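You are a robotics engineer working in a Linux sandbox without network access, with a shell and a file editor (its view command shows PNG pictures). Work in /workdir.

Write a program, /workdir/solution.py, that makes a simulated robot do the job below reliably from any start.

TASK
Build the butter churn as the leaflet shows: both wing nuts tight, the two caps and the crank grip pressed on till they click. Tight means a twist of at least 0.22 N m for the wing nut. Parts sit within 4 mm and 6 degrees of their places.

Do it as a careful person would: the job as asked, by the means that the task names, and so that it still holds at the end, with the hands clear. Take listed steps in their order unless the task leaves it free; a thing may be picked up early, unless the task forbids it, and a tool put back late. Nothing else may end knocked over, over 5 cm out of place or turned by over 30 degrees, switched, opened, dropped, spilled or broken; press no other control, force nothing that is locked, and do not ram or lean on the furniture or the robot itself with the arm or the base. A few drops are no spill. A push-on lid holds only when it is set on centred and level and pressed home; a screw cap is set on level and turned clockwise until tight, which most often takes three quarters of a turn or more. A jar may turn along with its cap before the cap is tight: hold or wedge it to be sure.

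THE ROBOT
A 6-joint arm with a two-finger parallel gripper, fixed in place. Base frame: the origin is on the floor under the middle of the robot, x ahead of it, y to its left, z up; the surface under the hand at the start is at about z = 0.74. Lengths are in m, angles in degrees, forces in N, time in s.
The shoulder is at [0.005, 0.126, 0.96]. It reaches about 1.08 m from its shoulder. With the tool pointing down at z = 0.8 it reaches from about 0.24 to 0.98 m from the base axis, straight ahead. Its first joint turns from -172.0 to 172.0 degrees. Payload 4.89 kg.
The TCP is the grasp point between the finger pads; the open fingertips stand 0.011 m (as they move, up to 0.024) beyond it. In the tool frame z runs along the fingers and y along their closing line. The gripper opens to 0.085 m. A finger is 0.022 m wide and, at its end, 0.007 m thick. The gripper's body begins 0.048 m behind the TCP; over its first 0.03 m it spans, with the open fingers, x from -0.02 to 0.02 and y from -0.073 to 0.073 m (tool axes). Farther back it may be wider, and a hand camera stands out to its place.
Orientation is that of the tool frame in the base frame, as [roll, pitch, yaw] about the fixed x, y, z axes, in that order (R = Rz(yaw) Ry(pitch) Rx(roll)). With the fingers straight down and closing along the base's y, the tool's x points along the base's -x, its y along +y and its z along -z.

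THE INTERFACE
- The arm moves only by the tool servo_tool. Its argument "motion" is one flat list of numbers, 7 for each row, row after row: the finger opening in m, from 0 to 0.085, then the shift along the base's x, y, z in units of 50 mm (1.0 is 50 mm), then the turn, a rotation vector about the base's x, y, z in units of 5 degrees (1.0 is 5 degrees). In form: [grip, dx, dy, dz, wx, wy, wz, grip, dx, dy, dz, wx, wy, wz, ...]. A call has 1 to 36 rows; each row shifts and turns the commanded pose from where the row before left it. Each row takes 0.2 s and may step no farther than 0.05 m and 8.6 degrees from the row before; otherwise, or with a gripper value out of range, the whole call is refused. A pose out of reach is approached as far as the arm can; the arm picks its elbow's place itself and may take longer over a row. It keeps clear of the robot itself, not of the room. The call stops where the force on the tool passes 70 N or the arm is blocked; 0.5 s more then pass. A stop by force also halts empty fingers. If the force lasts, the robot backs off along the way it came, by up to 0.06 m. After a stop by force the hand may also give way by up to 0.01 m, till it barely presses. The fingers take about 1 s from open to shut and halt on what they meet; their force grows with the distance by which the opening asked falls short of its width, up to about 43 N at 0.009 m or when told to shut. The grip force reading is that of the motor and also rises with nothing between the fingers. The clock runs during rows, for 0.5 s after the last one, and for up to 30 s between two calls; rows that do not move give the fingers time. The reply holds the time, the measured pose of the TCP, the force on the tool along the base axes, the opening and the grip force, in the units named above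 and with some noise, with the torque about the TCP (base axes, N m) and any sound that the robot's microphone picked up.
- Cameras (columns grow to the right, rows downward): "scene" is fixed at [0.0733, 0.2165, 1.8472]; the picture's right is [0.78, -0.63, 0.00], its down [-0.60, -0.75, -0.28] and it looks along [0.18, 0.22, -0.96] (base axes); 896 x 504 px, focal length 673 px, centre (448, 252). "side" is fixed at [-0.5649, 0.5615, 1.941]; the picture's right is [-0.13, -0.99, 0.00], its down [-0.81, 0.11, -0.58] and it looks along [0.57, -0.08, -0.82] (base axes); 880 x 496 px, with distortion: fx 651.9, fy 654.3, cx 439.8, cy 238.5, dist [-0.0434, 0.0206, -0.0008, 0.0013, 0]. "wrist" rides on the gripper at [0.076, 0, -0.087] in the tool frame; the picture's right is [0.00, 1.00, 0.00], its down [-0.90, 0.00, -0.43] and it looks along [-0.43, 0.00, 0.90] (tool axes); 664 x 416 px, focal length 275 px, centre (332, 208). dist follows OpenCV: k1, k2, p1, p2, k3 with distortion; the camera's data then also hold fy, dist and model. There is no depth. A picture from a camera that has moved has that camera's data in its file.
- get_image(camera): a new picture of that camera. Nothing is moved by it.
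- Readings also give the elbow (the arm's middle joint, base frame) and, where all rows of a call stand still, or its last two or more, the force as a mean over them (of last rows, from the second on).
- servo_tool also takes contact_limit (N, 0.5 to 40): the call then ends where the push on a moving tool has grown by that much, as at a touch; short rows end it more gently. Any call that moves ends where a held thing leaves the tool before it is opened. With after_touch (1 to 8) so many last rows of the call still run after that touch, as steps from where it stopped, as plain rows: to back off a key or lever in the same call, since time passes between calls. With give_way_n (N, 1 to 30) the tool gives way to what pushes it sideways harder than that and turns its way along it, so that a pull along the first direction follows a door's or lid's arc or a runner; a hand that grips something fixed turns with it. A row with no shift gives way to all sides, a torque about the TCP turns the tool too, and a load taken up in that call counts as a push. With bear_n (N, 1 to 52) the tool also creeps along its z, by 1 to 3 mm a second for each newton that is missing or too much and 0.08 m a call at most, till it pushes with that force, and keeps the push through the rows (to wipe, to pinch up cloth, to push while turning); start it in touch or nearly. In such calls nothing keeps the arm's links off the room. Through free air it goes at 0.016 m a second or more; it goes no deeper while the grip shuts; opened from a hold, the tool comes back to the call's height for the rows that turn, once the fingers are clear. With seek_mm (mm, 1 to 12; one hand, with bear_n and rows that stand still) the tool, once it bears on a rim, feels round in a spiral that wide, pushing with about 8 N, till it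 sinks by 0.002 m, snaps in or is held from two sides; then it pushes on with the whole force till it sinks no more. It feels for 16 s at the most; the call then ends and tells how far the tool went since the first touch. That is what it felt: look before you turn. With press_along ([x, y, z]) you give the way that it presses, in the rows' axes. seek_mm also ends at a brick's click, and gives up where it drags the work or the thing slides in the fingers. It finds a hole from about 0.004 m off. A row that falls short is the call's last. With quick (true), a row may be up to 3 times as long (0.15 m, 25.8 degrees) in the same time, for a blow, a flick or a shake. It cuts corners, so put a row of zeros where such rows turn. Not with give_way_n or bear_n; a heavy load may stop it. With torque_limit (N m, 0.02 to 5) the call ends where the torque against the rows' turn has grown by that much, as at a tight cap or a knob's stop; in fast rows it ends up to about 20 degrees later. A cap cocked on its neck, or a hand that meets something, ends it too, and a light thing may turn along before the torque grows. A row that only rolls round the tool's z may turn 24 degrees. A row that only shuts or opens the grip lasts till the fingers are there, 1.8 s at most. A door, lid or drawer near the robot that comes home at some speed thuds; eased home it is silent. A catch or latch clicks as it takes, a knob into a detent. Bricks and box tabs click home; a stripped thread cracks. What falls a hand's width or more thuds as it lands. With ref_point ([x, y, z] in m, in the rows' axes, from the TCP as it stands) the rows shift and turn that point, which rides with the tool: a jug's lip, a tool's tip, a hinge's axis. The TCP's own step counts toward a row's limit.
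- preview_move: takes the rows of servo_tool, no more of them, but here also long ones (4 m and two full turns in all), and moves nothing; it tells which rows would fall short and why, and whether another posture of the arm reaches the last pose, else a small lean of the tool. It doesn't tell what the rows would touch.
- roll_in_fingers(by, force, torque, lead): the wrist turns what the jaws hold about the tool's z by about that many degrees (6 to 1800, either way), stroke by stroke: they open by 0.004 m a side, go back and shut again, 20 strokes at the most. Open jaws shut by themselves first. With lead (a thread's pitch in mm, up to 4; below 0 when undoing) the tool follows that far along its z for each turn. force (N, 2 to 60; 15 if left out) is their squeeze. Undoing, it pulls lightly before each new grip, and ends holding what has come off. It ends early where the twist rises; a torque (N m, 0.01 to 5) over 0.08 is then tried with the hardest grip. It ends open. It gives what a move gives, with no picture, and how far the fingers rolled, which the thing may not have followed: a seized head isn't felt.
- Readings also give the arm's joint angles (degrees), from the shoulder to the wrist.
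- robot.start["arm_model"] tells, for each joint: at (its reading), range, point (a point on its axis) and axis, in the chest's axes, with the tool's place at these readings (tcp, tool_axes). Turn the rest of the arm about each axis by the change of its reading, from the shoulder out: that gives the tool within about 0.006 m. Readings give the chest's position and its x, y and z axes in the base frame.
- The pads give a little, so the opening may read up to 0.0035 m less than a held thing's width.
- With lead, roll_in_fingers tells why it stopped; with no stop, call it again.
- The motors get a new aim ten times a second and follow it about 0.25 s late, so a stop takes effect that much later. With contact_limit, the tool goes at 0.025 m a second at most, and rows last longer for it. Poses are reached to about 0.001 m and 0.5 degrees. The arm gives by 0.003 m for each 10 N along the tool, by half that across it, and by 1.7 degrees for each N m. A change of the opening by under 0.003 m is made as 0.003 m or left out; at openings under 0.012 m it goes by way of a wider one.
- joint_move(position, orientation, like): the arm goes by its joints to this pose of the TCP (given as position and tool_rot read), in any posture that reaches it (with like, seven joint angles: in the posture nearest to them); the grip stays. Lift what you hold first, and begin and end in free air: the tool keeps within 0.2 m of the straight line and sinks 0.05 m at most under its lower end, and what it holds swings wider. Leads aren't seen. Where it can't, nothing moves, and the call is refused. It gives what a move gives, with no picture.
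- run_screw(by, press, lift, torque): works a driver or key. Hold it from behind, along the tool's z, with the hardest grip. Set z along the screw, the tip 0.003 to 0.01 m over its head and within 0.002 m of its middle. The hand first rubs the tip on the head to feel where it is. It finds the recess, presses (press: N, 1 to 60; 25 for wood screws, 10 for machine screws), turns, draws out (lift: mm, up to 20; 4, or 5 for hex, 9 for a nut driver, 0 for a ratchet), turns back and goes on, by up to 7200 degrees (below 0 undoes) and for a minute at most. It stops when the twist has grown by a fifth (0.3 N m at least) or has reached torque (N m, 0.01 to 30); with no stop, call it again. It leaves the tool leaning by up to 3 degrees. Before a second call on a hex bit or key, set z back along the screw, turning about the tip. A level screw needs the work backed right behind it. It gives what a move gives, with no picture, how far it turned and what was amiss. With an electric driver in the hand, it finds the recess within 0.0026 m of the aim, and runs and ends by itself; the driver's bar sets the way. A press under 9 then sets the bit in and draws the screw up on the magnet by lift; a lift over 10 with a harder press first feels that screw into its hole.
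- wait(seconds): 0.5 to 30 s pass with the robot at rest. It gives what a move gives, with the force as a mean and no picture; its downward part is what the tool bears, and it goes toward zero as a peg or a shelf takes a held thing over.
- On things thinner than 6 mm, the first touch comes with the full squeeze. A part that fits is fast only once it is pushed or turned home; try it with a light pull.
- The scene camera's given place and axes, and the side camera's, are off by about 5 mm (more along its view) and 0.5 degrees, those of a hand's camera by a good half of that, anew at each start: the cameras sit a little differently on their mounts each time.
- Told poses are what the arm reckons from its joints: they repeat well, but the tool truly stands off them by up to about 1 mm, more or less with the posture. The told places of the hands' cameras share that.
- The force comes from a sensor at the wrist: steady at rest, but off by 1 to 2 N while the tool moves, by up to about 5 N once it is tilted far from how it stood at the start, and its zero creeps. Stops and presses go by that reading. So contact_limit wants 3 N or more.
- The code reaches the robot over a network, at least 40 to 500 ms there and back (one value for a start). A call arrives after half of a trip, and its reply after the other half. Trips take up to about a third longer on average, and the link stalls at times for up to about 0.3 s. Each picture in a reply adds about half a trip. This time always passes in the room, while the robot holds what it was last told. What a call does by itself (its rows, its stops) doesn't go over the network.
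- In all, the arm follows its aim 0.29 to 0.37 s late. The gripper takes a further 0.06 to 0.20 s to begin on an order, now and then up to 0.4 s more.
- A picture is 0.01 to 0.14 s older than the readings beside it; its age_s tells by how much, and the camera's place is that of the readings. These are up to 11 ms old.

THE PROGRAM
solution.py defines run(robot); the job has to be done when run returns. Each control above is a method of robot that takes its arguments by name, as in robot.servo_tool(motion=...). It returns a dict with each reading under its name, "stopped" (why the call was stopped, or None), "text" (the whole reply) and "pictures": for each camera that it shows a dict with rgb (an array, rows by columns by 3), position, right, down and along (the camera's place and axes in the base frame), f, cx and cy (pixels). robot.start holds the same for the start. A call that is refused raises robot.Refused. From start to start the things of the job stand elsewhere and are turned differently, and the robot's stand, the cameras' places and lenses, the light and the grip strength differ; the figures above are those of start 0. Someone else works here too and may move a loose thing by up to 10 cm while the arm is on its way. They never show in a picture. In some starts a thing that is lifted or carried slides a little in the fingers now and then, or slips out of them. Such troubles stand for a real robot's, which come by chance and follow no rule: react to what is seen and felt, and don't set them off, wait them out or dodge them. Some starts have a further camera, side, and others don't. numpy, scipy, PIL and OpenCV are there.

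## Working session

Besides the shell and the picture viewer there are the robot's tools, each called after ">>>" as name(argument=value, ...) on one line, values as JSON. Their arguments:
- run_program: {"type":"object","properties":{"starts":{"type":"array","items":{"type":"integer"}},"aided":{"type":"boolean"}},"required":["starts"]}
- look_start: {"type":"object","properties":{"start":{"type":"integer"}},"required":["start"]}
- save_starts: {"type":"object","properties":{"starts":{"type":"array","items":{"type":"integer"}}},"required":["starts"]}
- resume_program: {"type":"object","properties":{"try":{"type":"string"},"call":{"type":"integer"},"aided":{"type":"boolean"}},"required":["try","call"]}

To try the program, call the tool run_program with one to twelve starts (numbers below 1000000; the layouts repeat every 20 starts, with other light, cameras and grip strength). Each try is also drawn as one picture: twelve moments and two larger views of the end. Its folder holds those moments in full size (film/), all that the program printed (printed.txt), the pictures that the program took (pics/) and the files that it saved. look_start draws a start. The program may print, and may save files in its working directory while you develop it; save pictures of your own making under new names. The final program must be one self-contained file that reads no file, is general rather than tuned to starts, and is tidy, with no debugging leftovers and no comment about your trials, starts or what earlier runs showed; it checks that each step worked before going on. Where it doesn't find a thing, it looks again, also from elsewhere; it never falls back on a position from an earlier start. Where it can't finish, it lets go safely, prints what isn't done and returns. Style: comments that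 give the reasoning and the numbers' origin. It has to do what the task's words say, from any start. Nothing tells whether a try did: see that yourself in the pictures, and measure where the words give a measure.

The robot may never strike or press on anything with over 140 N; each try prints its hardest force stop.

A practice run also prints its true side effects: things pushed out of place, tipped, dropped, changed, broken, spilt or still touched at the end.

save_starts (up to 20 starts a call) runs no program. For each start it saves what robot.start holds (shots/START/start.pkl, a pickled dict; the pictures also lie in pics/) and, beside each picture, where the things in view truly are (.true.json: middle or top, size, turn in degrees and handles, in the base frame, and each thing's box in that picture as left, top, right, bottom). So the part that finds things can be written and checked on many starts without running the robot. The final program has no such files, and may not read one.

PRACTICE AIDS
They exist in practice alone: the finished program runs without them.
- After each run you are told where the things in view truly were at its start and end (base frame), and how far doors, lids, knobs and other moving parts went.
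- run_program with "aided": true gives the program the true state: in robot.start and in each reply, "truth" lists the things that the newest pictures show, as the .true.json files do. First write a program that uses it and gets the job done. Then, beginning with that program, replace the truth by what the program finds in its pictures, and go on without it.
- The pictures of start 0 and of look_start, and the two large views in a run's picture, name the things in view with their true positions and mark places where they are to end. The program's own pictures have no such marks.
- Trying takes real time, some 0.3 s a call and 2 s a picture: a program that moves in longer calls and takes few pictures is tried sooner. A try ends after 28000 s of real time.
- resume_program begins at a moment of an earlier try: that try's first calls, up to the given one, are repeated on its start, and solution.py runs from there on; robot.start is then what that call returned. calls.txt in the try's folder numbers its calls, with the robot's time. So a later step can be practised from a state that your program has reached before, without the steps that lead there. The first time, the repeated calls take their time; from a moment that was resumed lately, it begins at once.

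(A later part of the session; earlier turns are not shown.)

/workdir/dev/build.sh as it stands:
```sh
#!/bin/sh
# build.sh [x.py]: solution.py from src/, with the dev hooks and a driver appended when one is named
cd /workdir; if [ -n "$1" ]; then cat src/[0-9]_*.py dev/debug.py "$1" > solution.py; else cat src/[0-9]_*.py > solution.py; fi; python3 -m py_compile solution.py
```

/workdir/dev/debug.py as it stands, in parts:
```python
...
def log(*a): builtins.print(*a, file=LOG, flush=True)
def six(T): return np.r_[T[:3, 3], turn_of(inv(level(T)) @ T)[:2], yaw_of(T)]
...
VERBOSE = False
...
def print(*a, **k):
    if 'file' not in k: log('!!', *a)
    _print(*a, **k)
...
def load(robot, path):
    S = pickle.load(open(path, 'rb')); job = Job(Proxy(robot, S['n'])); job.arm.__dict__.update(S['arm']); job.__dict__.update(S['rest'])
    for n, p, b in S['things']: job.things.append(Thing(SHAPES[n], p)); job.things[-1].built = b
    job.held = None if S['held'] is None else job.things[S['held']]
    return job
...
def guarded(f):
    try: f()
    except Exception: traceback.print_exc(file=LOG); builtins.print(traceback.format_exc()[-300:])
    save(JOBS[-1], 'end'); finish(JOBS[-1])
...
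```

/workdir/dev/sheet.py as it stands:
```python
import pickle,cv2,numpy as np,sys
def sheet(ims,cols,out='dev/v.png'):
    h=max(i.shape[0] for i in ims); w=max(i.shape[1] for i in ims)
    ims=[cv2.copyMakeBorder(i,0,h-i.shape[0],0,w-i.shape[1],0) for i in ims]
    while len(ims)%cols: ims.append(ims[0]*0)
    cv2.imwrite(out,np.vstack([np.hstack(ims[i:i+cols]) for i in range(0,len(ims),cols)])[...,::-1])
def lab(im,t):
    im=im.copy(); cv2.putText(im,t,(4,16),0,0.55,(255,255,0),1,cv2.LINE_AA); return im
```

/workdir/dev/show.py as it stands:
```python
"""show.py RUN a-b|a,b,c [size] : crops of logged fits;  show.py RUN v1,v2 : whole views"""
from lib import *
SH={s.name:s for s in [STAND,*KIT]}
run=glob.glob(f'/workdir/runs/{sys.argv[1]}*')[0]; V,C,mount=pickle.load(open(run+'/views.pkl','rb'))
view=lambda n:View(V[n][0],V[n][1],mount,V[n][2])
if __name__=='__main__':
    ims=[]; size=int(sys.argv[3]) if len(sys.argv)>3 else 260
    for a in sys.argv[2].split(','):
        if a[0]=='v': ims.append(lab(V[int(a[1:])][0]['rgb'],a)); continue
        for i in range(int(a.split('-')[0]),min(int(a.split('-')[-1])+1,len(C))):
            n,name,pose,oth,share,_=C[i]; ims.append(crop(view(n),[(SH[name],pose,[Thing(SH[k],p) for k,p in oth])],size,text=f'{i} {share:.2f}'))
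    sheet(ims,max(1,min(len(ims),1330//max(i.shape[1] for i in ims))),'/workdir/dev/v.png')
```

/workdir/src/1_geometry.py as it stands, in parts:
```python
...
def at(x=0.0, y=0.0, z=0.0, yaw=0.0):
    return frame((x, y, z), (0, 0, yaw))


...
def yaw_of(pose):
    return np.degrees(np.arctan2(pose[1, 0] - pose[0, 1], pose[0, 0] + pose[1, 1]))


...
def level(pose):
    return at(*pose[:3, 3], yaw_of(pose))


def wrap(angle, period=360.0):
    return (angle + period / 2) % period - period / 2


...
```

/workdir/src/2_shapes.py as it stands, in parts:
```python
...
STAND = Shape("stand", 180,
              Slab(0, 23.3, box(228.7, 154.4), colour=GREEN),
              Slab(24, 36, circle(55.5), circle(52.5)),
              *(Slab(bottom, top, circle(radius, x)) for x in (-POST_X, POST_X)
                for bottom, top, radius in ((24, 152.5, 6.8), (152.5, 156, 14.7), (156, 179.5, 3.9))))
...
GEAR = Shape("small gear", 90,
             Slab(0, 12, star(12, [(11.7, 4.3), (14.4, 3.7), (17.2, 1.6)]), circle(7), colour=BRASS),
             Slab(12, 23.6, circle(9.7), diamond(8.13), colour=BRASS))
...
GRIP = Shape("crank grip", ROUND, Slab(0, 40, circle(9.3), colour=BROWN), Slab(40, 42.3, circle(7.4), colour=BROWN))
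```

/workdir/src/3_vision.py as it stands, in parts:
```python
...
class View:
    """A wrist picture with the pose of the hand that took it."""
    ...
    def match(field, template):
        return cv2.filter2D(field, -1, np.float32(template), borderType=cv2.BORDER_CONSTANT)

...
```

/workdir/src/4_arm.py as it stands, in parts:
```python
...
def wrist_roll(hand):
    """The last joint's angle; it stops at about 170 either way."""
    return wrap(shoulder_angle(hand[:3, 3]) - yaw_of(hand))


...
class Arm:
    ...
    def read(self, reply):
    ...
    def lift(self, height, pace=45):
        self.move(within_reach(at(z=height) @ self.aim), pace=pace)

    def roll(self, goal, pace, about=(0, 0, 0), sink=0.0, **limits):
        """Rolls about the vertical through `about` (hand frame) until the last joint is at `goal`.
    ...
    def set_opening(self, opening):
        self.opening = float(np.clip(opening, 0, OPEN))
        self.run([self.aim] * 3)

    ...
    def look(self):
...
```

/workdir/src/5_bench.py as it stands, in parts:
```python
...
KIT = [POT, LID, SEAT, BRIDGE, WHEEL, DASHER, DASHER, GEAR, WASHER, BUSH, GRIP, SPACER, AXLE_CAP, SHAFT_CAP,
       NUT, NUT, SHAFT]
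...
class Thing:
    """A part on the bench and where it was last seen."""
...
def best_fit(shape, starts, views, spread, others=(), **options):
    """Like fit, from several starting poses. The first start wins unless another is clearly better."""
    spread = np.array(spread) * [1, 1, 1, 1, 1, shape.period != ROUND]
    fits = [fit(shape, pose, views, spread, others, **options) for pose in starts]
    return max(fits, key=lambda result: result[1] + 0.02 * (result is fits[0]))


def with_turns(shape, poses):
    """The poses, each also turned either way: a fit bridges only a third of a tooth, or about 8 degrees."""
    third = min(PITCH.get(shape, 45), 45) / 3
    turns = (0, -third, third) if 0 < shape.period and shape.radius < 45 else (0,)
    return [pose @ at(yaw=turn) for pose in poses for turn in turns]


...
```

```bash
cd /workdir && cat > dev/x.py <<'EOF'
def run(robot):
    global VERBOSE; VERBOSE=True
    job = load(robot, '/workdir/runs/024_start11/state_11.pkl'); arm=job.arm; arm.robot.n=379
    arm.read(robot.start); arm.aim=level(arm.pose); arm.opening=46
    def f():
        log(six(arm.pose), wrist_roll(arm.aim)); arm.look()
        arm.opening=21; arm.run([arm.aim]); arm.look()
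        for i in range(9):
            arm.run([arm.aim@at(yaw=-10)]); arm.look()
            if i>=4 and arm.torque[2]>.6: break
    guarded(f)
EOF
dev/build.sh dev/x.py; sed -n '376,384p' runs/024_start11/calls.txt
```

```text
376 932.5 s servo_tool
377 936.0 s servo_tool
378 942.0 s servo_tool
379 945.6 s servo_tool
380 947.8 s servo_tool
381 949.4 s servo_tool
382 950.9 s servo_tool
383 952.4 s servo_tool
384 954.0 s servo_tool
```

>>> resume_program(try="024_start11", call=379)

```text
start 11: the program ran to its end; ended at 959 s after 15 calls; force stops 0; side effects: ch nut0 is still touched; picture: runs/025_start11/film.png
truly, at the start (base frame, m): churn stand middle [0.457, 0.49, 0.83], turned -41.0 degrees; rubber seat middle [0.375, 0.728, 0.754], turned -40.0 degrees; churn pot middle [0.256, 0.823, 0.796], turned -40.0 degrees; square shaft middle [0.269, 0.549, 0.83], turned -40.0 degrees; wooden dasher middle [0.215, 0.609, 0.754], turned -40.0 degrees; wooden dasher middle [0.301, 0.649, 0.754], turned -40.0 degrees; wooden spacer middle [0.486, 0.245, 0.754], turned -47.0 degrees; splash lid middle [0.15, 0.703, 0.754], turned -40.0 degrees; churn bridge middle [0.807, 0.338, 0.774], turned 177.0 degrees; flanged bush middle [0.534, 0.29, 0.75], turned -47.0 degrees; small gear middle [0.534, 0.194, 0.756], turned -47.0 degrees; thrust washer middle [0.582, 0.239, 0.754], turned -47.0 degrees; crank wheel middle [0.638, 0.106, 0.761], turned -47.0 degrees; wing nut middle [0.592, 0.338, 0.753], turned 23.0 degrees; wing nut middle [0.642, 0.299, 0.753], turned 23.0 degrees; shaft cap middle [0.632, 0.208, 0.751], turned -47.0 degrees
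truly, at the end (base frame, m): churn stand middle [0.457, 0.49, 0.83], turned -41.0 degrees; rubber seat middle [0.457, 0.49, 0.766], turned -137.0 degrees; churn pot middle [0.457, 0.49, 0.821], turned -107.0 degrees; square shaft middle [0.457, 0.491, 0.859], turned -131.0 degrees; wooden dasher middle [0.457, 0.49, 0.845], turned -44.0 degrees; wooden dasher middle [0.457, 0.49, 0.805], turned -40.0 degrees; wooden spacer middle [0.456, 0.49, 0.825], turned 8.0 degrees; splash lid middle [0.457, 0.49, 0.878], turned -65.0 degrees; churn bridge middle [0.441, 0.471, 0.921], turned -41.0 degrees; flanged bush middle [0.458, 0.491, 0.906], turned -27.0 degrees; small gear middle [0.534, 0.194, 0.756], turned -47.0 degrees; thrust washer middle [0.423, 0.451, 0.91], turned -15.0 degrees; crank wheel middle [0.638, 0.106, 0.761], turned -47.0 degrees; wing nut middle [0.393, 0.546, 0.917], turned 110.0 degrees; wing nut middle [0.522, 0.435, 0.917], turned 112.0 degrees; shaft cap middle [0.632, 0.208, 0.751], turned -47.0 degrees
```

```bash
cd /workdir && cut -c1-200 runs/025_start11/log.txt; cat > dev/z.py <<'EOF'
"""z.py RUN v1,v2 x0 y0 x1 y1 scale [cols]: zoomed parts of whole views"""
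from lib import *
run=glob.glob(f'/workdir/runs/{sys.argv[1]}*')[0]; V=pickle.load(open(run+'/views.pkl','rb'))[0]
x0,y0,x1,y1=map(int,sys.argv[3:7]); s=float(sys.argv[7])
ims=[lab(cv2.resize((255*(V[int(a)][0]['rgb'][y0:y1,x0:x1]/255)**.7).astype(np.uint8),None,fx=s,fy=s,interpolation=cv2.INTER_CUBIC),a) for a in sys.argv[2].split(',')]
sheet(ims,int(sys.argv[8]) if len(sys.argv)>8 else max(1,1330//ims[0].shape[1]),'/workdir/dev/v.png')
EOF
cd dev; python3 z.py 025 0,1,2,3,4,5,6,7,8,9,10 270 180 394 290 2.6
```

```text
[392.8 546.5 935.    0.1  -0.1 126.5] -79.92854052945677
   #381 servo {} [392.8 546.5 935.1] yaw 126.3 F [-0.21, -0.69, -0.07] T [0.08, -0.03, 0.0] w 20.5 0.1 
   #383 servo {} [392.8 546.1 935. ] yaw 116.6 F [-0.6, -1.7, 0.1] T [0.09, -0.06, 0.03] w 20.7 1.0 
   #385 servo {} [392.7 546.1 935. ] yaw 106.7 F [-0.3, -1.1, -0.1] T [0.14, -0.04, 0.13] w 21.6 2.3 
   #387 servo {} [392.7 546.1 935. ] yaw 96.9 F [-0.4, -0.8, -0.1] T [0.15, -0.03, 0.26] w 22.3 4.3 
   #389 servo {} [392.8 546.  935. ] yaw 87.3 F [0.2, -1.0, -0.3] T [0.12, -0.05, 0.6] w 18.4 25.9 
   #391 servo {} [392.6 546.2 935. ] yaw 77.7 F [-0.1, -0.7, 0.3] T [0.1, -0.06, 0.59] w 24.4 17.3 
   #393 servo {} [392.7 546.2 935.1] yaw 67.9 F [0.6, -2.1, 0.4] T [0.32, 0.08, 0.84] w 23.9 17.0 
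== end call 394 real 1052 sim clock: 958.7 clicks 0Traceback (most recent call last):
  File "/workdir/dev/z.py", line 5, in <module>
    ims=[lab(cv2.resize((255*(V[int(a)][0]['rgb'][y0:y1,x0:x1]/255)**.7).astype(np.uint8),None,fx=s,fy=s,interpolation=cv2.INTER_CUBIC),a) for a in sys.argv[2].split(',')]
                              ~^^^^^^^^
IndexError: list index out of range
```

View /workdir/dev/v.png

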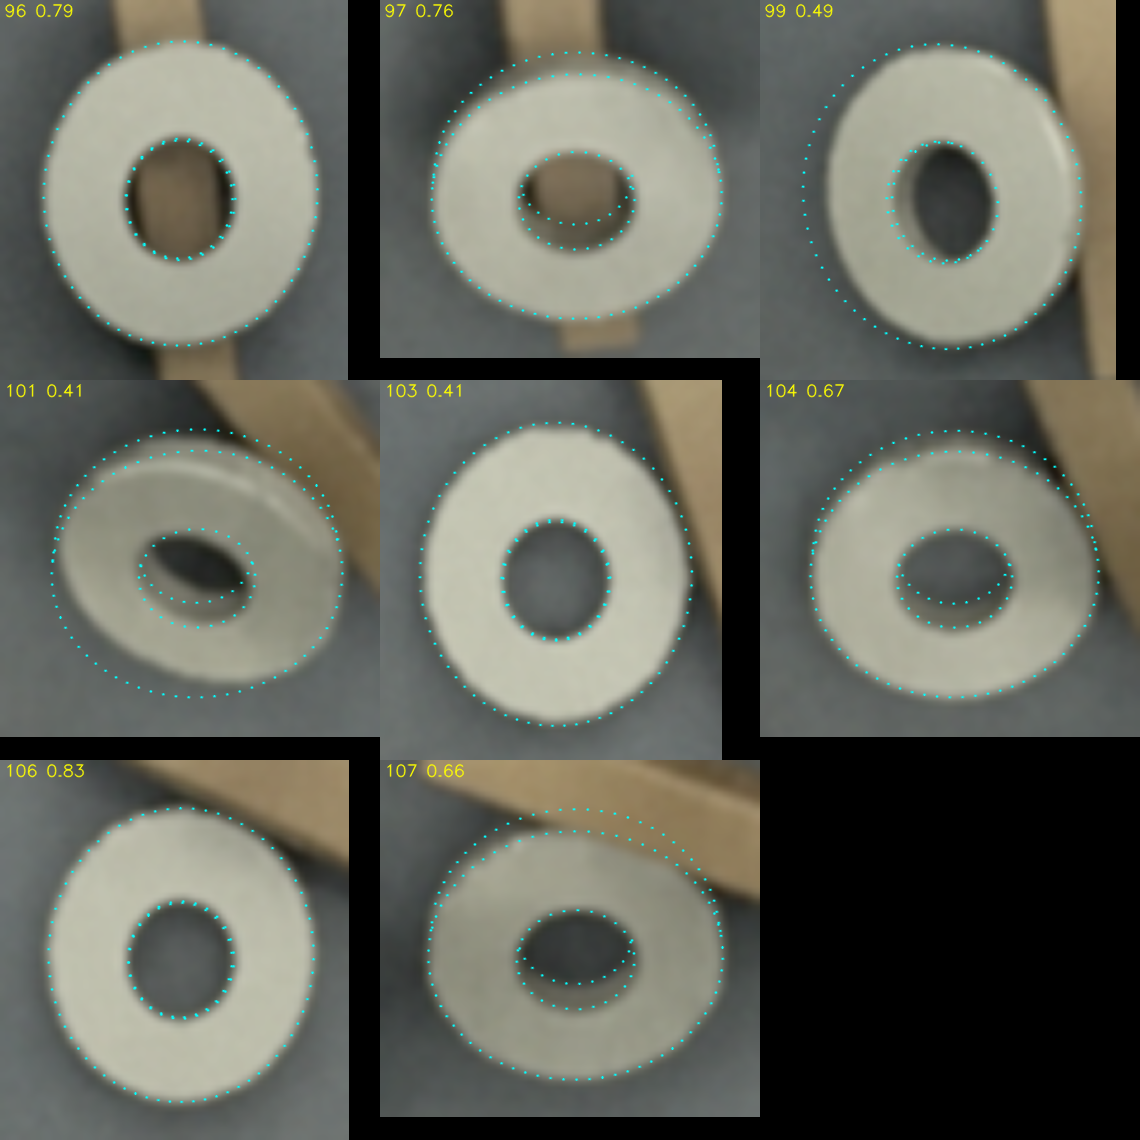

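```bash
cd /workdir/dev; python3 z.py 025 0,1,2,3,4,5,6,7 260 190 404 310 2.3
```

```text
(no output)
```

View /workdir/dev/v.png

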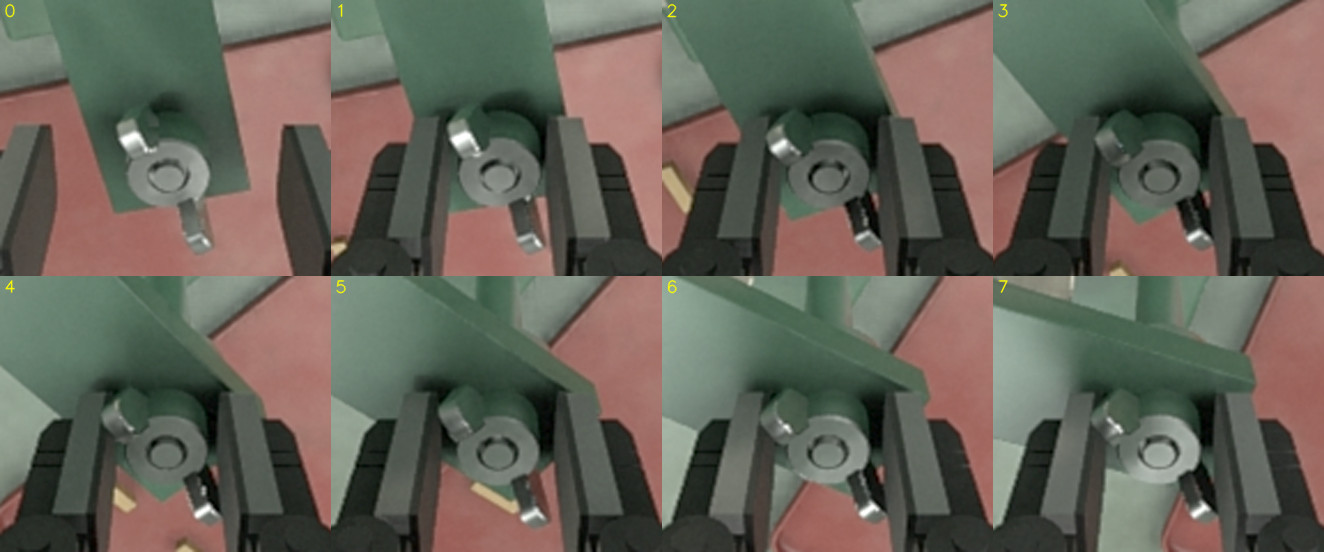

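```bash
cd /workdir && python3 dev/show.py 024_start8 91,v66 660; cat > dev/x.py <<'EOF'
def run(robot):
    global VERBOSE; VERBOSE=True
    job = load(robot, '/workdir/runs/024_start11/state_11.pkl'); arm=job.arm; arm.robot.n=379
    arm.read(robot.start); arm.aim=level(arm.pose); arm.opening=46
    def f():
        # undo by a turn first, so that whole firm strokes can be tried
        arm.set_opening(7); arm.roll(-160,10,sink=-80/360*1.25); arm.set_opening(46)
        arm.roll(20,21); arm.set_opening(7); arm.roll(-160,10,sink=-180/360*1.25); arm.set_opening(46)
        arm.roll(20,21); arm.set_opening(7); arm.roll(-70,10,sink=-90/360*1.25)
        for i in range(4):
            start=wrist_roll(arm.aim); arm.set_opening(7)
            arm.roll(110,5,sink=(110-start)/360*1.25,torque_limit=.33)
            hit="torque grew" in arm.text
            arm.run([arm.aim]*3)
            if hit: break
            arm.opening=46; arm.roll(wrist_roll(arm.aim)-180,21)
        for i in range(3):
            arm.run([arm.aim@at(yaw=-3)]*3)
        arm.set_opening(46); arm.lift(30)
    guarded(f)
EOF
dev/build.sh dev/x.py
```

```text
(no output)
```

View /workdir/dev/v.png

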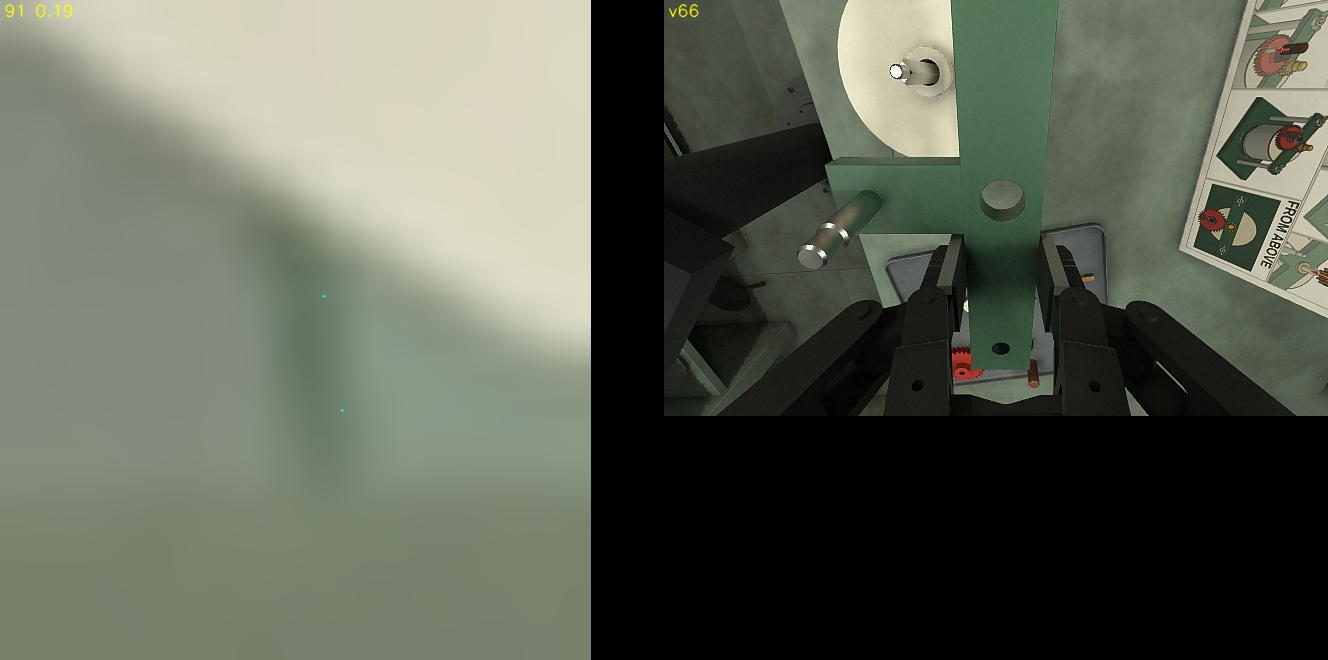

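>>> resume_program(try="024_start11", call=379)

```text
start 11: the program ran to its end; ended at 1020 s after 28 calls; force stops 0; side effects: none; picture: runs/026_start11/film.png
truly, at the start (base frame, m): churn stand middle [0.457, 0.49, 0.83], turned -41.0 degrees; rubber seat middle [0.375, 0.728, 0.754], turned -40.0 degrees; churn pot middle [0.256, 0.823, 0.796], turned -40.0 degrees; square shaft middle [0.269, 0.549, 0.83], turned -40.0 degrees; wooden dasher middle [0.215, 0.609, 0.754], turned -40.0 degrees; wooden dasher middle [0.301, 0.649, 0.754], turned -40.0 degrees; wooden spacer middle [0.486, 0.245, 0.754], turned -47.0 degrees; splash lid middle [0.15, 0.703, 0.754], turned -40.0 degrees; churn bridge middle [0.807, 0.338, 0.774], turned 177.0 degrees; flanged bush middle [0.534, 0.29, 0.75], turned -47.0 degrees; small gear middle [0.534, 0.194, 0.756], turned -47.0 degrees; thrust washer middle [0.582, 0.239, 0.754], turned -47.0 degrees; crank wheel middle [0.638, 0.106, 0.761], turned -47.0 degrees; wing nut middle [0.592, 0.338, 0.753], turned 23.0 degrees; wing nut middle [0.642, 0.299, 0.753], turned 23.0 degrees; shaft cap middle [0.632, 0.208, 0.751], turned -47.0 degrees
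truly, at the end (base frame, m): churn stand middle [0.457, 0.49, 0.83], turned -41.0 degrees; churn pot middle [0.457, 0.49, 0.821], turned -107.0 degrees; square shaft middle [0.457, 0.491, 0.859], turned -131.0 degrees; splash lid middle [0.457, 0.491, 0.878], turned -65.0 degrees; churn bridge middle [0.441, 0.471, 0.921], turned -41.0 degrees; flanged bush middle [0.458, 0.491, 0.906], turned -27.0 degrees; small gear middle [0.534, 0.194, 0.756], turned -47.0 degrees; thrust washer middle [0.423, 0.451, 0.91], turned -15.0 degrees; crank wheel middle [0.638, 0.106, 0.761], turned -47.0 degrees; wing nut middle [0.393, 0.546, 0.917], turned 128.0 degrees; wing nut middle [0.522, 0.435, 0.917], turned 112.0 degrees; shaft cap middle [0.632, 0.208, 0.751], turned -47.0 degrees; axle cap middle [0.705, 0.21, 0.751], turned -47.0 degrees; crank grip middle [0.744, 0.168, 0.765], turned -47.0 degrees; churn pot tray middle [0.256, 0.712, 0.751], turned -40.0 degrees; churn leaflet middle [0.687, 0.722, 0.873], turned -43.0 degrees
```

```bash
cd /workdir && cut -c1-200 runs/026_start11/log.txt
```

```text
   #380 servo {} [392.6 546.4 935. ] yaw 126.4 F [-0.93, -1.22, 0.03] T [0.09, 0.01, 0.04] w 16.8 34.1 
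   #381 servo {} [392.4 546.1 935.2] yaw -153.2 F [-0.7, -4.0, 0.2] T [0.07, -0.03, -0.04] w 16.3 33.6 
   #382 servo {} [392.3 546.4 934.4] yaw -153.3 F [-0.35, -1.41, 0.12] T [0.13, -0.05, 0.01] w 46.7 0.1 
   #383 servo {} [392.4 546.5 934.5] yaw 26.5 F [-0.4, -0.7, 0.5] T [0.11, -0.06, 0.01] w 46.7 0.2 
   #384 servo {} [392.6 546.1 934.6] yaw 26.7 F [0.19, -1.89, 0.4] T [0.0, -0.07, 0.02] w 16.3 34.3 
   #385 servo {} [392.7 546.2 935.2] yaw -153.5 F [-0.5, -0.8, 0.0] T [0.13, -0.11, 0.01] w 16.3 34.0 
   #386 servo {} [392.7 546.2 935.2] yaw -153.5 F [-0.36, -0.7, -0.03] T [0.1, -0.05, 0.0] w 46.5 0.0 
   #387 servo {} [392.2 546.3 935.5] yaw 26.4 F [0.0, -0.6, -0.1] T [0.09, -0.02, 0.0] w 46.5 0.1 
   #388 servo {} [392.5 546.  935.6] yaw 26.6 F [0.3, -1.84, -0.01] T [0.08, -0.08, 0.01] w 16.3 34.0 
   #389 servo {} [392.7 546.  936. ] yaw 116.6 F [2.8, -4.3, -0.2] T [0.08, -0.06, -0.02] w 16.3 34.4 
   #390 servo {} [392.6 546.  936. ] yaw 116.6 F [2.9, -4.41, -0.14] T [0.11, -0.07, 0.0] w 16.3 34.2 
   #391 servo {'torque_limit': 0.33} [392.6 546.3 935.1] yaw -53.6 F [-0.4, -0.5, 0.2] T [0.07, -0.07, 0.03] w 16.3 33.4 
   #392 servo {'torque_limit': 0.33} [392.6 546.3 935.1] yaw -63.5 F [0.0, -0.9, -0.1] T [0.13, -0.02, 0.02] w 16.3 33.5 
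   #393 servo {} [392.6 546.3 935.1] yaw -63.4 F [-0.03, -0.96, -0.05] T [0.16, 0.0, 0.01] w 16.3 33.8 
   #394 servo {} [392.4 546.2 935.2] yaw 116.7 F [-0.2, -0.8, 0.2] T [0.12, -0.05, 0.01] w 46.5 0.1 
   #395 servo {} [392.6 546.4 935.2] yaw 116.5 F [0.48, -0.5, 0.19] T [0.15, -0.07, 0.01] w 16.3 34.0 
   #396 servo {'torque_limit': 0.33} [392.7 546.1 934.7] yaw -53.8 F [1.9, -5.0, 0.0] T [0.14, -0.03, 0.1] w 16.3 34.2 
   #397 servo {'torque_limit': 0.33} [392.6 546.1 934.6] yaw -63.2 F [-1.1, -4.8, 0.3] T [0.1, -0.07, 0.22] w 16.3 34.1 
   #398 servo {} [392.7 546.2 934.6] yaw -63.4 F [-0.56, -4.12, 0.45] T [0.1, -0.18, 0.08] w 16.3 34.5 
   #399 servo {} [392.7 546.5 934.6] yaw 116.8 F [-0.2, -0.6, -0.1] T [0.08, -0.04, 0.0] w 46.5 0.2 
   #400 servo {} [392.6 546.4 934.7] yaw 116.6 F [-0.46, -1.1, 0.11] T [0.07, 0.05, 0.03] w 16.3 33.9 
   #401 servo {'torque_limit': 0.33} [392.6 546.5 934.7] yaw 108.1 F [-0.7, -0.9, -0.1] T [0.15, 0.03, -0.01] w 16.3 33.8 ['stopped in row 4: the torque grew by the amount asked; the commanded pose is
   #402 servo {} [392.6 546.5 934.7] yaw 108.2 F [-0.55, -1.08, 0.24] T [0.2, -0.19, 0.0] w 16.3 33.9 
   #403 servo {} [392.6 546.6 934.7] yaw 105.6 F [-0.33, -0.68, 0.0] T [0.19, -0.05, 0.32] w 16.8 34.5 
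   #404 servo {} [392.6 546.5 934.7] yaw 102.8 F [-0.12, -1.33, -0.03] T [0.17, -0.02, 0.38] w 16.8 34.6 
   #405 servo {} [392.7 546.4 934.7] yaw 99.9 F [-0.14, -1.65, -0.02] T [0.22, -0.03, 0.33] w 16.8 34.5 
   #406 servo {} [392.7 546.4 934.7] yaw 99.3 F [-0.34, -1.05, -0.1] T [0.14, -0.08, 0.01] w 46.0 0.1 
   #407 servo {} [392.5 546.2 965. ] yaw 99.3 F [-0.4, -1.08, -0.33] T [0.14, -0.07, 0.0] w 46.0 0.0 
== end call 407 real 246 sim clock: 1020.1 clicks 0
```

```bash
cd /workdir && cat > dev/stat.py <<'EOF'
"""stat.py RUN: shares by kind of fit, shorts, slides"""
import sys,glob,re,collections,numpy as np
sh=collections.defaultdict(list); short=collections.defaultdict(list)
for f in sorted(glob.glob(f'/workdir/runs/{sys.argv[1]}*/log.txt')):
    s=f.split('/')[-2]; step='';last=None; L=open(f).read().split('\n')
    for i,l in enumerate(L):
        if l.startswith('== '): step=l.split()[1]
        m=re.match(r'  (\d+) (\w+) (.*) v\[(.*)\] ([\d.]+) \[(.*)\] d \[(.*)\]',l)
        if m:
            sh[(step,m[2],m[3])].append((float(m[5]),s,m[1]))
            d=np.array(m[7].split(),float)
            if m[2]=='check_hold' and last and last[4]==m[4] and float(m[5])>float(last[5])+.08 and float(m[5])>.35: print('slide',s,m[1],m[3],last[5],m[5],d)
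            last=m if m[2]=='check_hold' else None
        m=re.match(r'   short (\w+) ([-\d.]+)',l)
        if m: short[(step,m[1])].append((float(m[2]),s))
        if l.startswith('!!') and 'is built' not in l or 'pop' in l or 'thud' in l or 'crack' in l: print(s,step,l[:170])
if len(sys.argv)>2:
  for k,v in sh.items():
    v.sort(); 
    if v[0][0]<.45: print(k,'min',[(a,b[4:],c) for a,b,c in v[:3]],'med',v[len(v)//2][0])
  for k,v in short.items():
    v.sort(); print(k,len(v),'min',v[0][0],'med',v[len(v)//2][0],'max',[(a,b[4:]) for a,b in v[-2:]])
EOF
mv dev/stat.py dev/stats.py; python3 dev/stats.py 024 1 | grep -v "nowhere"
```

```text
slide 024_start10 126 wing nut 0.43 0.52 [-0.47 -0.07  0.78 -0.81 -2.56  0.91]
slide 024_start10 129 wing nut 0.44 0.53 [-0.16  0.2  -0.04  1.03  3.93 -1.18]
024_start11 11    #380 servo {'torque_limit': 0.15} [394.5 546.9 936.6] yaw 101.6 F [5.1, 0.5, 2.1] T [0.05, 0.01, -0.04] w 34.0 40.6 ['heard: thud', 'stopped in row 5: the torque grew 
024_start11 12 !! The small gear: it won't go onto its seat.
024_start11 12 !! Given up: it won't go onto its seat. Not built in: small gear, crank wheel, black cap, yellow cap, crank grip.
slide 024_start12 136 wing nut 0.38 0.48 [ 1.13  0.18  1.65 -1.34 -3.46  2.03]
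slide 024_start12 144 wing nut 0.20 0.47 [ 0.59  0.09  2.66  1.05  3.91 -1.13]
024_start3 7 !! The bridge: a move was cut short (stopped in row 7: the held thing left the tool; the commanded pose is now the measured one).
slide 024_start3 154 small gear 0.39 0.70 [-0.18  0.04 -4.7   0.24  0.43  0.66]
slide 024_start4 100 thrust washer 0.57 0.65 [-0.46 -0.    0.71 -0.53  3.8   0.03]
024_start5 8 !! The thrust washer: the fingers have missed it.
024_start5 8 !! The thrust washer: the fingers have missed it.
024_start5 8 !! The thrust washer: the fingers met something on their way down.
024_start5 8 !! The thrust washer: the fingers met something on their way down.
024_start5 8 !! The thrust washer: the fingers met something on their way down.
024_start5 8 !! Given up: the fingers met something on their way down. Not built in: thrust washer, flanged bush, wing nut, wing nut, small gear, crank wheel, black cap, yellow cap, c
('6', 'line_up', 'shaft') min [(0.0, 'start1', '82'), (0.0, 'start10', '82'), (0.0, 'start11', '82')] med 0.62
('7', 'line_up', 'stand') min [(0.19, 'start8', '91'), (0.22, 'start8', '103'), (0.23, 'start8', '100')] med 0.71
('8', 'find', 'thrust washer') min [(0.41, 'start5', '103'), (0.49, 'start5', '99'), (0.61, 'start5', '100')] med 0.79
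('8', 'pick', 'thrust washer') min [(0.41, 'start5', '101'), (0.51, 'start5', '102'), (0.66, 'start5', '107')] med 0.74
('10', 'check_hold', 'wing nut') min [(0.37, 'start1', '125'), (0.39, 'start12', '125'), (0.4, 'start1', '128')] med 0.46
('11', 'check_hold', 'wing nut') min [(0.2, 'start12', '143'), (0.38, 'start12', '135'), (0.38, 'start4', '135')] med 0.48
('11', 'line_up', 'stand') min [(0.09, 'start12', '148'), (0.1, 'start12', '151'), (0.11, 'start12', '142')] med 0.71
('11', 'confirm', 'wing nut') min [(0.4, 'start11', '143'), (0.58, 'start13', '143'), (0.6, 'start14', '143')] med 0.61
('12', 'check_hold', 'small gear') min [(0.39, 'start3', '153'), (0.64, 'start4', '152'), (0.66, 'start4', '149')] med 0.75
('12', 'line_up', 'shaft') min [(0.26, 'start6', '154'), (0.28, 'start11', '157'), (0.31, 'start11', '151')] med 0.49
('0', 'pick') 12 min -0.4 med -0.0 max [(0.3, 'start14'), (0.4, 'start6')]
('0', 'lower') 12 min -0.6 med 0.2 max [(0.5, 'start14'), (0.8, 'start11')]
('1', 'pick') 12 min -0.5 med 0.2 max [(0.5, 'start6'), (0.7, 'start13')]
('1', 'lower') 12 min 0.1 med 0.6 max [(0.8, 'start14'), (1.1, 'start13')]
('2', 'pick') 12 min -0.2 med 0.1 max [(0.5, 'start9'), (0.7, 'start6')]
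('2', 'lower') 12 min 0.3 med 0.8 max [(1.1, 'start14'), (1.2, 'start5')]
('3', 'pick') 12 min -0.4 med -0.0 max [(0.3, 'start9'), (0.5, 'start3')]
('3', 'lower') 30 min -0.8 med -0.1 max [(0.4, 'start6'), (0.8, 'start11')]
('4', 'pick') 12 min -0.5 med 0.0 max [(0.5, 'start10'), (0.6, 'start11')]
('4', 'lower') 24 min -0.5 med 0.1 max [(0.5, 'start9'), (0.6, 'start3')]
('5', 'pick') 12 min -0.2 med 0.2 max [(0.4, 'start11'), (0.5, 'start9')]
('5', 'lower') 24 min -0.5 med 0.1 max [(0.4, 'start9'), (0.5, 'start9')]
('6', 'pick') 12 min -0.2 med 0.1 max [(0.5, 'start13'), (0.7, 'start1')]
('6', 'lower') 24 min -0.4 med 0.2 max [(0.5, 'start5'), (0.8, 'start4')]
('7', 'pick') 13 min -0.6 med 0.1 max [(0.4, 'start5'), (0.5, 'start12')]
('7', 'lower') 22 min -0.4 med 0.2 max [(0.8, 'start4'), (0.9, 'start5')]
('8', 'pick') 15 min -0.4 med 0.1 max [(5.7, 'start5'), (6.0, 'start5')]
('8', 'lower') 20 min -0.4 med 0.2 max [(0.5, 'start1'), (0.5, 'start13')]
('9', 'pick') 10 min -0.3 med 0.2 max [(0.5, 'start10'), (0.7, 'start13')]
('9', 'lower') 20 min -0.4 med 0.4 max [(2.0, 'start14'), (2.3, 'start4')]
('9', 'press_home') 10 min -0.3 med 1.4 max [(1.8, 'start4'), (1.9, 'start14')]
('10', 'pick') 10 min -1.2 med -0.1 max [(0.1, 'start9'), (0.3, 'start6')]
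('10', 'lower') 10 min 0.9 med 1.9 max [(2.6, 'start14'), (2.8, 'start13')]
('11', 'pick') 10 min -0.4 med -0.1 max [(0.1, 'start10'), (0.7, 'start12')]
('11', 'lower') 10 min 0.8 med 2.1 max [(2.5, 'start14'), (4.9, 'start10')]
('12', 'pick') 9 min -0.5 med -0.0 max [(0.4, 'start13'), (0.4, 'start9')]
('12', 'lower') 19 min -0.6 med 0.1 max [(19.2, 'start11'), (19.4, 'start11')]
('13', 'pick') 8 min -0.5 med 0.1 max [(0.6, 'start14'), (0.7, 'start13')]
('13', 'lower') 17 min -0.3 med 0.3 max [(1.1, 'start1'), (7.8, 'start1')]
('14', 'pick') 8 min -0.5 med 0.1 max [(0.3, 'start1'), (0.3, 'start6')]
('14', 'lower') 9 min 2.3 med 2.9 max [(3.3, 'start13'), (9.5, 'start10')]
('14', 'press_home') 8 min 1.7 med 1.9 max [(2.0, 'start6'), (2.2, 'start4')]
('15', 'pick') 8 min -0.4 med 0.2 max [(0.3, 'start6'), (0.3, 'start9')]
('15', 'lower') 11 min 1.4 med 2.0 max [(9.2, 'start13'), (9.3, 'start14')]
('15', 'press_home') 8 min 0.7 med 1.8 max [(1.9, 'start14'), (2.4, 'start4')]
('16', 'pick') 8 min -0.1 med 0.1 max [(0.4, 'start1'), (0.4, 'start13')]
('16', 'lower') 8 min 1.5 med 2.6 max [(2.8, 'start13'), (2.9, 'start14')]
('16', 'press_home') 8 min 0.7 med 0.8 max [(1.0, 'start13'), (1.2, 'start6')]
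('12', 'withdraw') 1 min 0.3 med 0.3 max [(0.3, 'start11')]
('11', 'withdraw') 1 min 2.3 med 2.3 max [(2.3, 'start12')]
('7', 'withdraw') 1 min 0.3 med 0.3 max [(0.3, 'start8')]
```

```bash
cd /workdir/runs && for s in 13 9 6; do echo "-- $s"; grep -h "line_up shaft\|confirm shaft\|confirm small\|confirm crank\|confirm dasher\|line_up crank" 024_start$s/log.txt | awk '{printf "%s %s %s ", $1, $2, $3; match($0,/\] [0-9.]+ \[[^]]*\]/); s=substr($0,RSTART+2,RLENGTH-3); n=split(s,a," +"); printf "%s yaw %s | ", a[1], a[n]}'; echo; done; awk '/^== 12 /{f=1} /^== 14 /{f=0} f' 024_start13/log.txt | cut -c1-170 | grep -v check_hold
```

```text
-- 13
35 confirm shaft 0.70 yaw -45.68 | 43 line_up shaft 0.70 yaw  | 46 line_up shaft 0.68 yaw -47.32 | 47 confirm dasher 0.72 yaw 134.44 | 55 line_up shaft 0.65 yaw  | 58 line_up shaft 0.75 yaw -47.09 | 67 line_up shaft 0.57 yaw -46.64 | 70 line_up shaft 0.78 yaw -46.62 | 71 confirm dasher 0.81 yaw 133.97 | 79 line_up shaft 0.64 yaw -45.79 | 82 line_up shaft 0.00 yaw -45.79 | 115 line_up shaft 0.66 yaw -46.11 | 118 line_up shaft 0.73 yaw -46.11 | 151 line_up shaft 0.55 yaw -46.21 | 154 line_up shaft 0.51 yaw -46.24 | 155 confirm small 0.82 yaw 44.12 | 167 confirm crank 0.73 yaw -45.31 | 186 line_up shaft 0.51 yaw -46.26 | 189 line_up shaft 0.61 yaw -46.28 | 197 line_up crank 0.74 yaw  | 200 line_up crank 0.82 yaw -44.99 | 
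-- 9
35 confirm shaft 0.74 yaw -38.25 | 43 line_up shaft 0.73 yaw -38.56 | 46 line_up shaft 0.75 yaw -38.64 | 47 confirm dasher 0.70 yaw 140.82 | 55 line_up shaft 0.68 yaw -38.75 | 58 line_up shaft 0.79 yaw -38.71 | 67 line_up shaft 0.59 yaw -38.95 | 70 line_up shaft 0.75 yaw -38.89 | 71 confirm dasher 0.81 yaw 141.23 | 79 line_up shaft 0.66 yaw -38.48 | 82 line_up shaft 0.00 yaw -38.48 | 115 line_up shaft 0.74 yaw  | 118 line_up shaft 0.72 yaw -38.01 | 151 line_up shaft 0.74 yaw -37.12 | 154 line_up shaft 0.48 yaw -37.15 | 155 confirm small 0.79 yaw 52.54 | 167 confirm crank 0.76 yaw -37.93 | 186 line_up shaft 0.48 yaw -38.18 | 189 line_up shaft 0.62 yaw -38.14 | 197 line_up crank 0.78 yaw -36.86 | 200 line_up crank 0.85 yaw -36.83 | 
-- 6
35 confirm shaft 0.72 yaw -50.49 | 43 line_up shaft 0.73 yaw -48.81 | 46 line_up shaft 0.72 yaw -48.86 | 47 confirm dasher 0.67 yaw 129.94 | 55 line_up shaft 0.70 yaw -52.14 | 58 line_up shaft 0.82 yaw -52.09 | 67 line_up shaft 0.58 yaw -50.81 | 70 line_up shaft 0.76 yaw -50.73 | 71 confirm dasher 0.80 yaw 129.87 | 79 line_up shaft 0.66 yaw -50.24 | 82 line_up shaft 0.00 yaw -50.24 | 115 line_up shaft 0.72 yaw -50.06 | 118 line_up shaft 0.69 yaw -50.07 | 151 line_up shaft 0.71 yaw -50.16 | 154 line_up shaft 0.26 yaw -50.16 | 155 confirm small 0.81 yaw 39.73 | 167 confirm crank 0.76 yaw -49.33 | 186 line_up shaft 0.47 yaw -49.67 | 189 line_up shaft 0.47 yaw -49.66 | 197 line_up crank 0.76 yaw -48.96 | 200 line_up crank 0.84 yaw -48.92 | 
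== 12 call 380 real 1385 sim clock: 830.3 clicks 0
##### small gear
  144 find small gear v[98] 0.80 [508.54 178.81 744.48  -0.     0.    49.76] d [-0.11  0.1  -0.13 -0.    0.   -0.09]
  145 pick small gear v[99] 0.81 [508.66 178.79 743.82  -0.     0.    49.86] d [ 0.11 -0.02 -0.65 -0.   -0.    0.09]
  146 pick small gear v[98, 99] 0.81 [508.56 178.79 743.96  -0.     0.    49.8 ] d [ 0.01 -0.02 -0.52 -0.    0.    0.04]
   #387 servo {'contact_limit': 6} [508.8 178.7 781.8] yaw 27.1 F [0.5, -0.5, 0.4] T [0.06, 0.06, 0.0] w 35.1 0.0 
   short pick 0.4 [ 0.24 -0.09]
  151 line_up shaft v[101] 0.55 [413.77 511.14 773.07  -0.28  -0.   -46.21] d [-0.   -0.01  0.   -0.34  0.17 -0.09]
  154 line_up shaft v[102] 0.51 [413.77 511.14 773.07  -0.38   0.04 -46.24] d [ 0.    0.   -0.   -0.1   0.05 -0.03]
   #400 servo {'contact_limit': 5} [414.5 511.8 963.8] yaw 21.0 F [0.2, -0.1, -0.9] T [0.01, 0.02, 0.01] w 18.3 30.3 
   short lower -0.1 [-0.04 -0.06]
   #401 servo {'contact_limit': 5} [414.5 511.9 950.1] yaw 21.5 F [0.6, 0.3, -0.3] T [-0.04, 0.08, 0.02] w 18.3 30.3 
   short lower 0.2 [-0.06 -0.17]
  155 confirm small gear v[103, 104] 0.82 [414.21 511.53 912.2   -0.19  -0.48  44.12] d [-0.51 -0.55  0.1  -0.19 -0.48 -0.03]
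== 13 call 406 real 1425 sim clock: 874.6 clicks 0
##### crank wheel
  156 find crank wheel v[105] 0.81 [621.41 102.95 744.34   0.    -0.   -40.21] d [-0.09 -0.03 -0.32 -0.    0.    0.05]
  157 pick crank wheel v[106] 0.74 [621.34 102.75 744.41  -0.    -0.   -40.18] d [-0.06 -0.2   0.07 -0.    0.    0.03]
  158 pick crank wheel v[105, 106] 0.77 [621.44 102.91 744.16  -0.    -0.   -40.19] d [ 0.04 -0.04 -0.18 -0.    0.    0.02]
   #412 servo {'contact_limit': 6} [621.5 103.  781.9] yaw 27.1 F [0.4, -0.3, -0.2] T [0.04, 0.04, 0.0] w 42.0 0.0 
   short pick 0.7 [0.06 0.09]
  163 line_up bridge v[108] 0.70 [414.54 511.4  896.15   0.    -0.   -45.58] d [-0.17 -0.67  0.05  0.   -0.   -0.11]
  166 line_up bridge v[109] 0.77 [414.52 511.69 896.16   0.    -0.   -45.57] d [-0.02  0.3   0.01  0.    0.    0.  ]
   #421 servo {'contact_limit': 5} [377.3 474.5 963.9] yaw 22.1 F [0.7, -0.1, -0.4] T [0.03, 0.1, 0.01] w 24.8 27.0 
   short lower 0.3 [ 0.06 -0.46]
   #422 servo {'contact_limit': 5} [377.4 474.8 949.8] yaw 22.1 F [-0.2, 0.7, -0.6] T [-0.11, 0.01, 0.02] w 24.8 27.1 
   short lower 0.3 [ 0.19 -0.2 ]
  167 confirm crank wheel v[110, 111] 0.73 [377.01 474.58 912.8    0.56  -0.22 -45.31] d [-0.02 -0.36  0.64  0.56 -0.22 -0.03]
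```

```bash
cd /workdir/runs && awk '/^== 15 /{f=1} f' 024_start13/log.txt | cut -c1-170 | grep -v "check_hold\|find\|pick"; cd ../dev; python3 - <<'EOF'
exec(open('lib.py').read())
SH={s.name:s for s in [STAND,*KIT]}
for s in (13,9,6,1,3,4,10,14):
    V,C,mount=pickle.load(open(f'/workdir/runs/024_start{s}/views.pkl','rb'))
    S=pickle.load(open(f'/workdir/runs/024_start{s}/state_end.pkl','rb')); T=[Thing(SH[n],p) for n,p,b in S['things']]
    g=[t for t in T if t.shape is GEAR][0]; st=T[0]
    out=[]
    for n in range(len(V)-12,len(V)):
        v=View(V[n][0],V[n][1],mount,V[n][2])
        if norm(v.hand[:2,3]-g.pose[:2,3])<150:
            p,sh=best_fit(GEAR,with_turns(GEAR,[g.pose]),[v],(1,1,.3,.3,.3,4),[t for t in T if t is not g and t.shape not in (GRIP,)]); out.append((n,round(float(wrap(yaw_of(p)-yaw_of(st.pose),30)),1),round(float(sh),2)))
    print(s,out)
EOF
```

```text
== 15 call 456 real 1543 sim clock: 963.4 clicks 1
##### yellow cap
   #462 servo {'contact_limit': 6} [603.6 203.1 771.9] yaw 14.8 F [0.5, -0.6, 0.3] T [0.08, 0.07, 0.01] w 32.8 0.1 
  186 line_up shaft v[120] 0.51 [413.77 511.14 773.07   0.03  -0.06 -46.26] d [ 0.01  0.   -0.    0.42 -0.1  -0.02]
  189 line_up shaft v[121] 0.61 [413.77 511.14 773.07   0.19  -0.09 -46.28] d [-0.   -0.   -0.    0.16 -0.03 -0.03]
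   #473 servo {'contact_limit': 5} [413.6 511.7 972.4] yaw 44.3 F [-0.1, -0.2, 0.5] T [0.05, -0.06, 0.01] w 17.2 26.8 ['stopped in row 6: TOUCH']
   short lower 9.2 [0.4  0.57]
   #475 servo {'contact_limit': 5} [413.5 511.1 965.1] yaw 44.3 F [-0.3, -0.5, 1.2] T [0.07, -0.03, 0.01] w 17.2 26.1 ['stopped in row 6: TOUCH']
   short lower 1.9 [ 0.3  -0.03]
   #480 servo {'contact_limit': 4} [412.7 511.  976.4] yaw 44.3 F [-0.2, -0.2, 1.8] T [0.05, 0.01, 0.0] w 2.0 0.1 ['stopped in row 6: TOUCH']
   short press_home 1.7 [-0.5   0.05]
   #481 servo {'bear_n': 10} [412.9 511.7 976. ] yaw 44.3 F [-0.34, 0.24, 8.46] T [0.07, 0.11, 0.0] w 0.0 21.3 
   #482 servo {'bear_n': 17} [413.  511.6 975.8] yaw 44.3 F [-0.51, 0.25, 15.37] T [0.09, 0.11, 0.0] w 0.0 20.7 
   #483 servo {'bear_n': 24} [413.7 512.4 974.6] yaw 44.3 F [-1.28, -0.13, 22.05] T [0.04, 0.11, 0.0] w 0.0 20.9 ['heard: snap']
   #484 servo {'bear_n': 1} [413.  511.1 975. ] yaw 44.3 F [-0.56, 0.36, 6.53] T [0.06, -0.01, 0.0] w 0.0 21.2 
   #485 servo {} [412.9 511.  985.4] yaw 44.3 F [0.2, -0.5, -0.1] T [0.06, 0.03, 0.0] w 2.0 0.0 ['stopped in row 3: the held thing left the tool; the commanded pose is no
== 16 call 486 real 1652 sim clock: 1015.9 clicks 2
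##### crank grip
   #492 servo {'contact_limit': 6} [720.  176.3 786.2] yaw 15.0 F [0.6, -0.9, -0.5] T [0.13, 0.08, 0.0] w 34.9 0.0 
  197 line_up crank wheel v[125] 0.74 [377.04 474.36 912.23   0.     0.   -44.9 ] d [ 0.03 -0.23  0.08  0.    0.    0.41]
  200 line_up crank wheel v[126] 0.82 [377.01 474.86 912.25   0.    -0.   -44.99] d [-0.03  0.5   0.02 -0.   -0.   -0.09]
   #502 servo {'contact_limit': 5} [359.  457.  967.2] yaw 44.5 F [-0.2, -0.5, 1.3] T [0.06, 0.0, 0.01] w 19.2 25.9 ['stopped in row 13: TOUCH']
   short lower 2.8 [0. 0.]
   #507 servo {'contact_limit': 4} [358.9 456.6 990.7] yaw 44.5 F [-0.2, -0.3, 0.5] T [0.04, -0.03, 0.02] w 0.0 21.3 ['stopped in row 6: TOUCH']
   short press_home 1.0 [0.2  0.06]
   #508 servo {'bear_n': 10} [358.9 456.7 989.4] yaw 44.5 F [0.2, -0.22, 8.54] T [-0.05, -0.01, -0.01] w 0.0 21.0 ['heard: snap']
   #509 servo {'bear_n': 1} [359.1 456.8 989.8] yaw 44.5 F [-0.2, 0.01, 3.59] T [-0.07, 0.0, 0.0] w 0.0 0.1 ['stopped in row 4: the held thing left the tool; the commande
!! The churn is built.
== end call 512 real 1720 sim clock: 1064.3 clicks 3
13 [(115, -0.3, 0.72), (116, -0.4, 0.6), (120, -0.4, 0.86), (121, -0.4, 0.73), (125, -4.2, 0.76), (126, -3.9, 0.55)]
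9 [(115, 0.1, 0.77), (116, 0.2, 0.6), (120, 0.3, 0.86), (121, 0.3, 0.8), (125, -5.0, 0.79), (126, -4.6, 0.55)]
6 [(115, -0.4, 0.78), (116, -0.2, 0.6), (120, -0.4, 0.85), (121, -0.4, 0.79), (125, -0.3, 0.76), (126, -0.4, 0.56)]
1 [(115, -0.3, 0.74), (116, -0.3, 0.53), (120, -0.1, 0.85), (121, -0.1, 0.77), (125, -0.7, 0.77), (126, -0.8, 0.53)]
3 [(118, 0.5, 0.78), (119, 0.6, 0.59), (123, 0.5, 0.81), (124, 0.5, 0.81), (128, 0.6, 0.82), (129, 1.0, 0.52)]
4 [(115, -0.5, 0.65), (116, -0.4, 0.56), (120, -0.4, 0.83), (121, -0.4, 0.75), (125, -1.2, 0.72), (126, -1.3, 0.58)]
10 [(115, 0.2, 0.77), (116, 0.4, 0.57), (120, 0.1, 0.85), (121, 0.3, 0.83), (125, -0.1, 0.8), (126, -0.2, 0.61)]
14 [(115, -0.3, 0.72), (116, -0.5, 0.56), (120, -0.4, 0.84), (121, -0.4, 0.78), (125, -0.3, 0.77), (126, -0.3, 0.54)]
```

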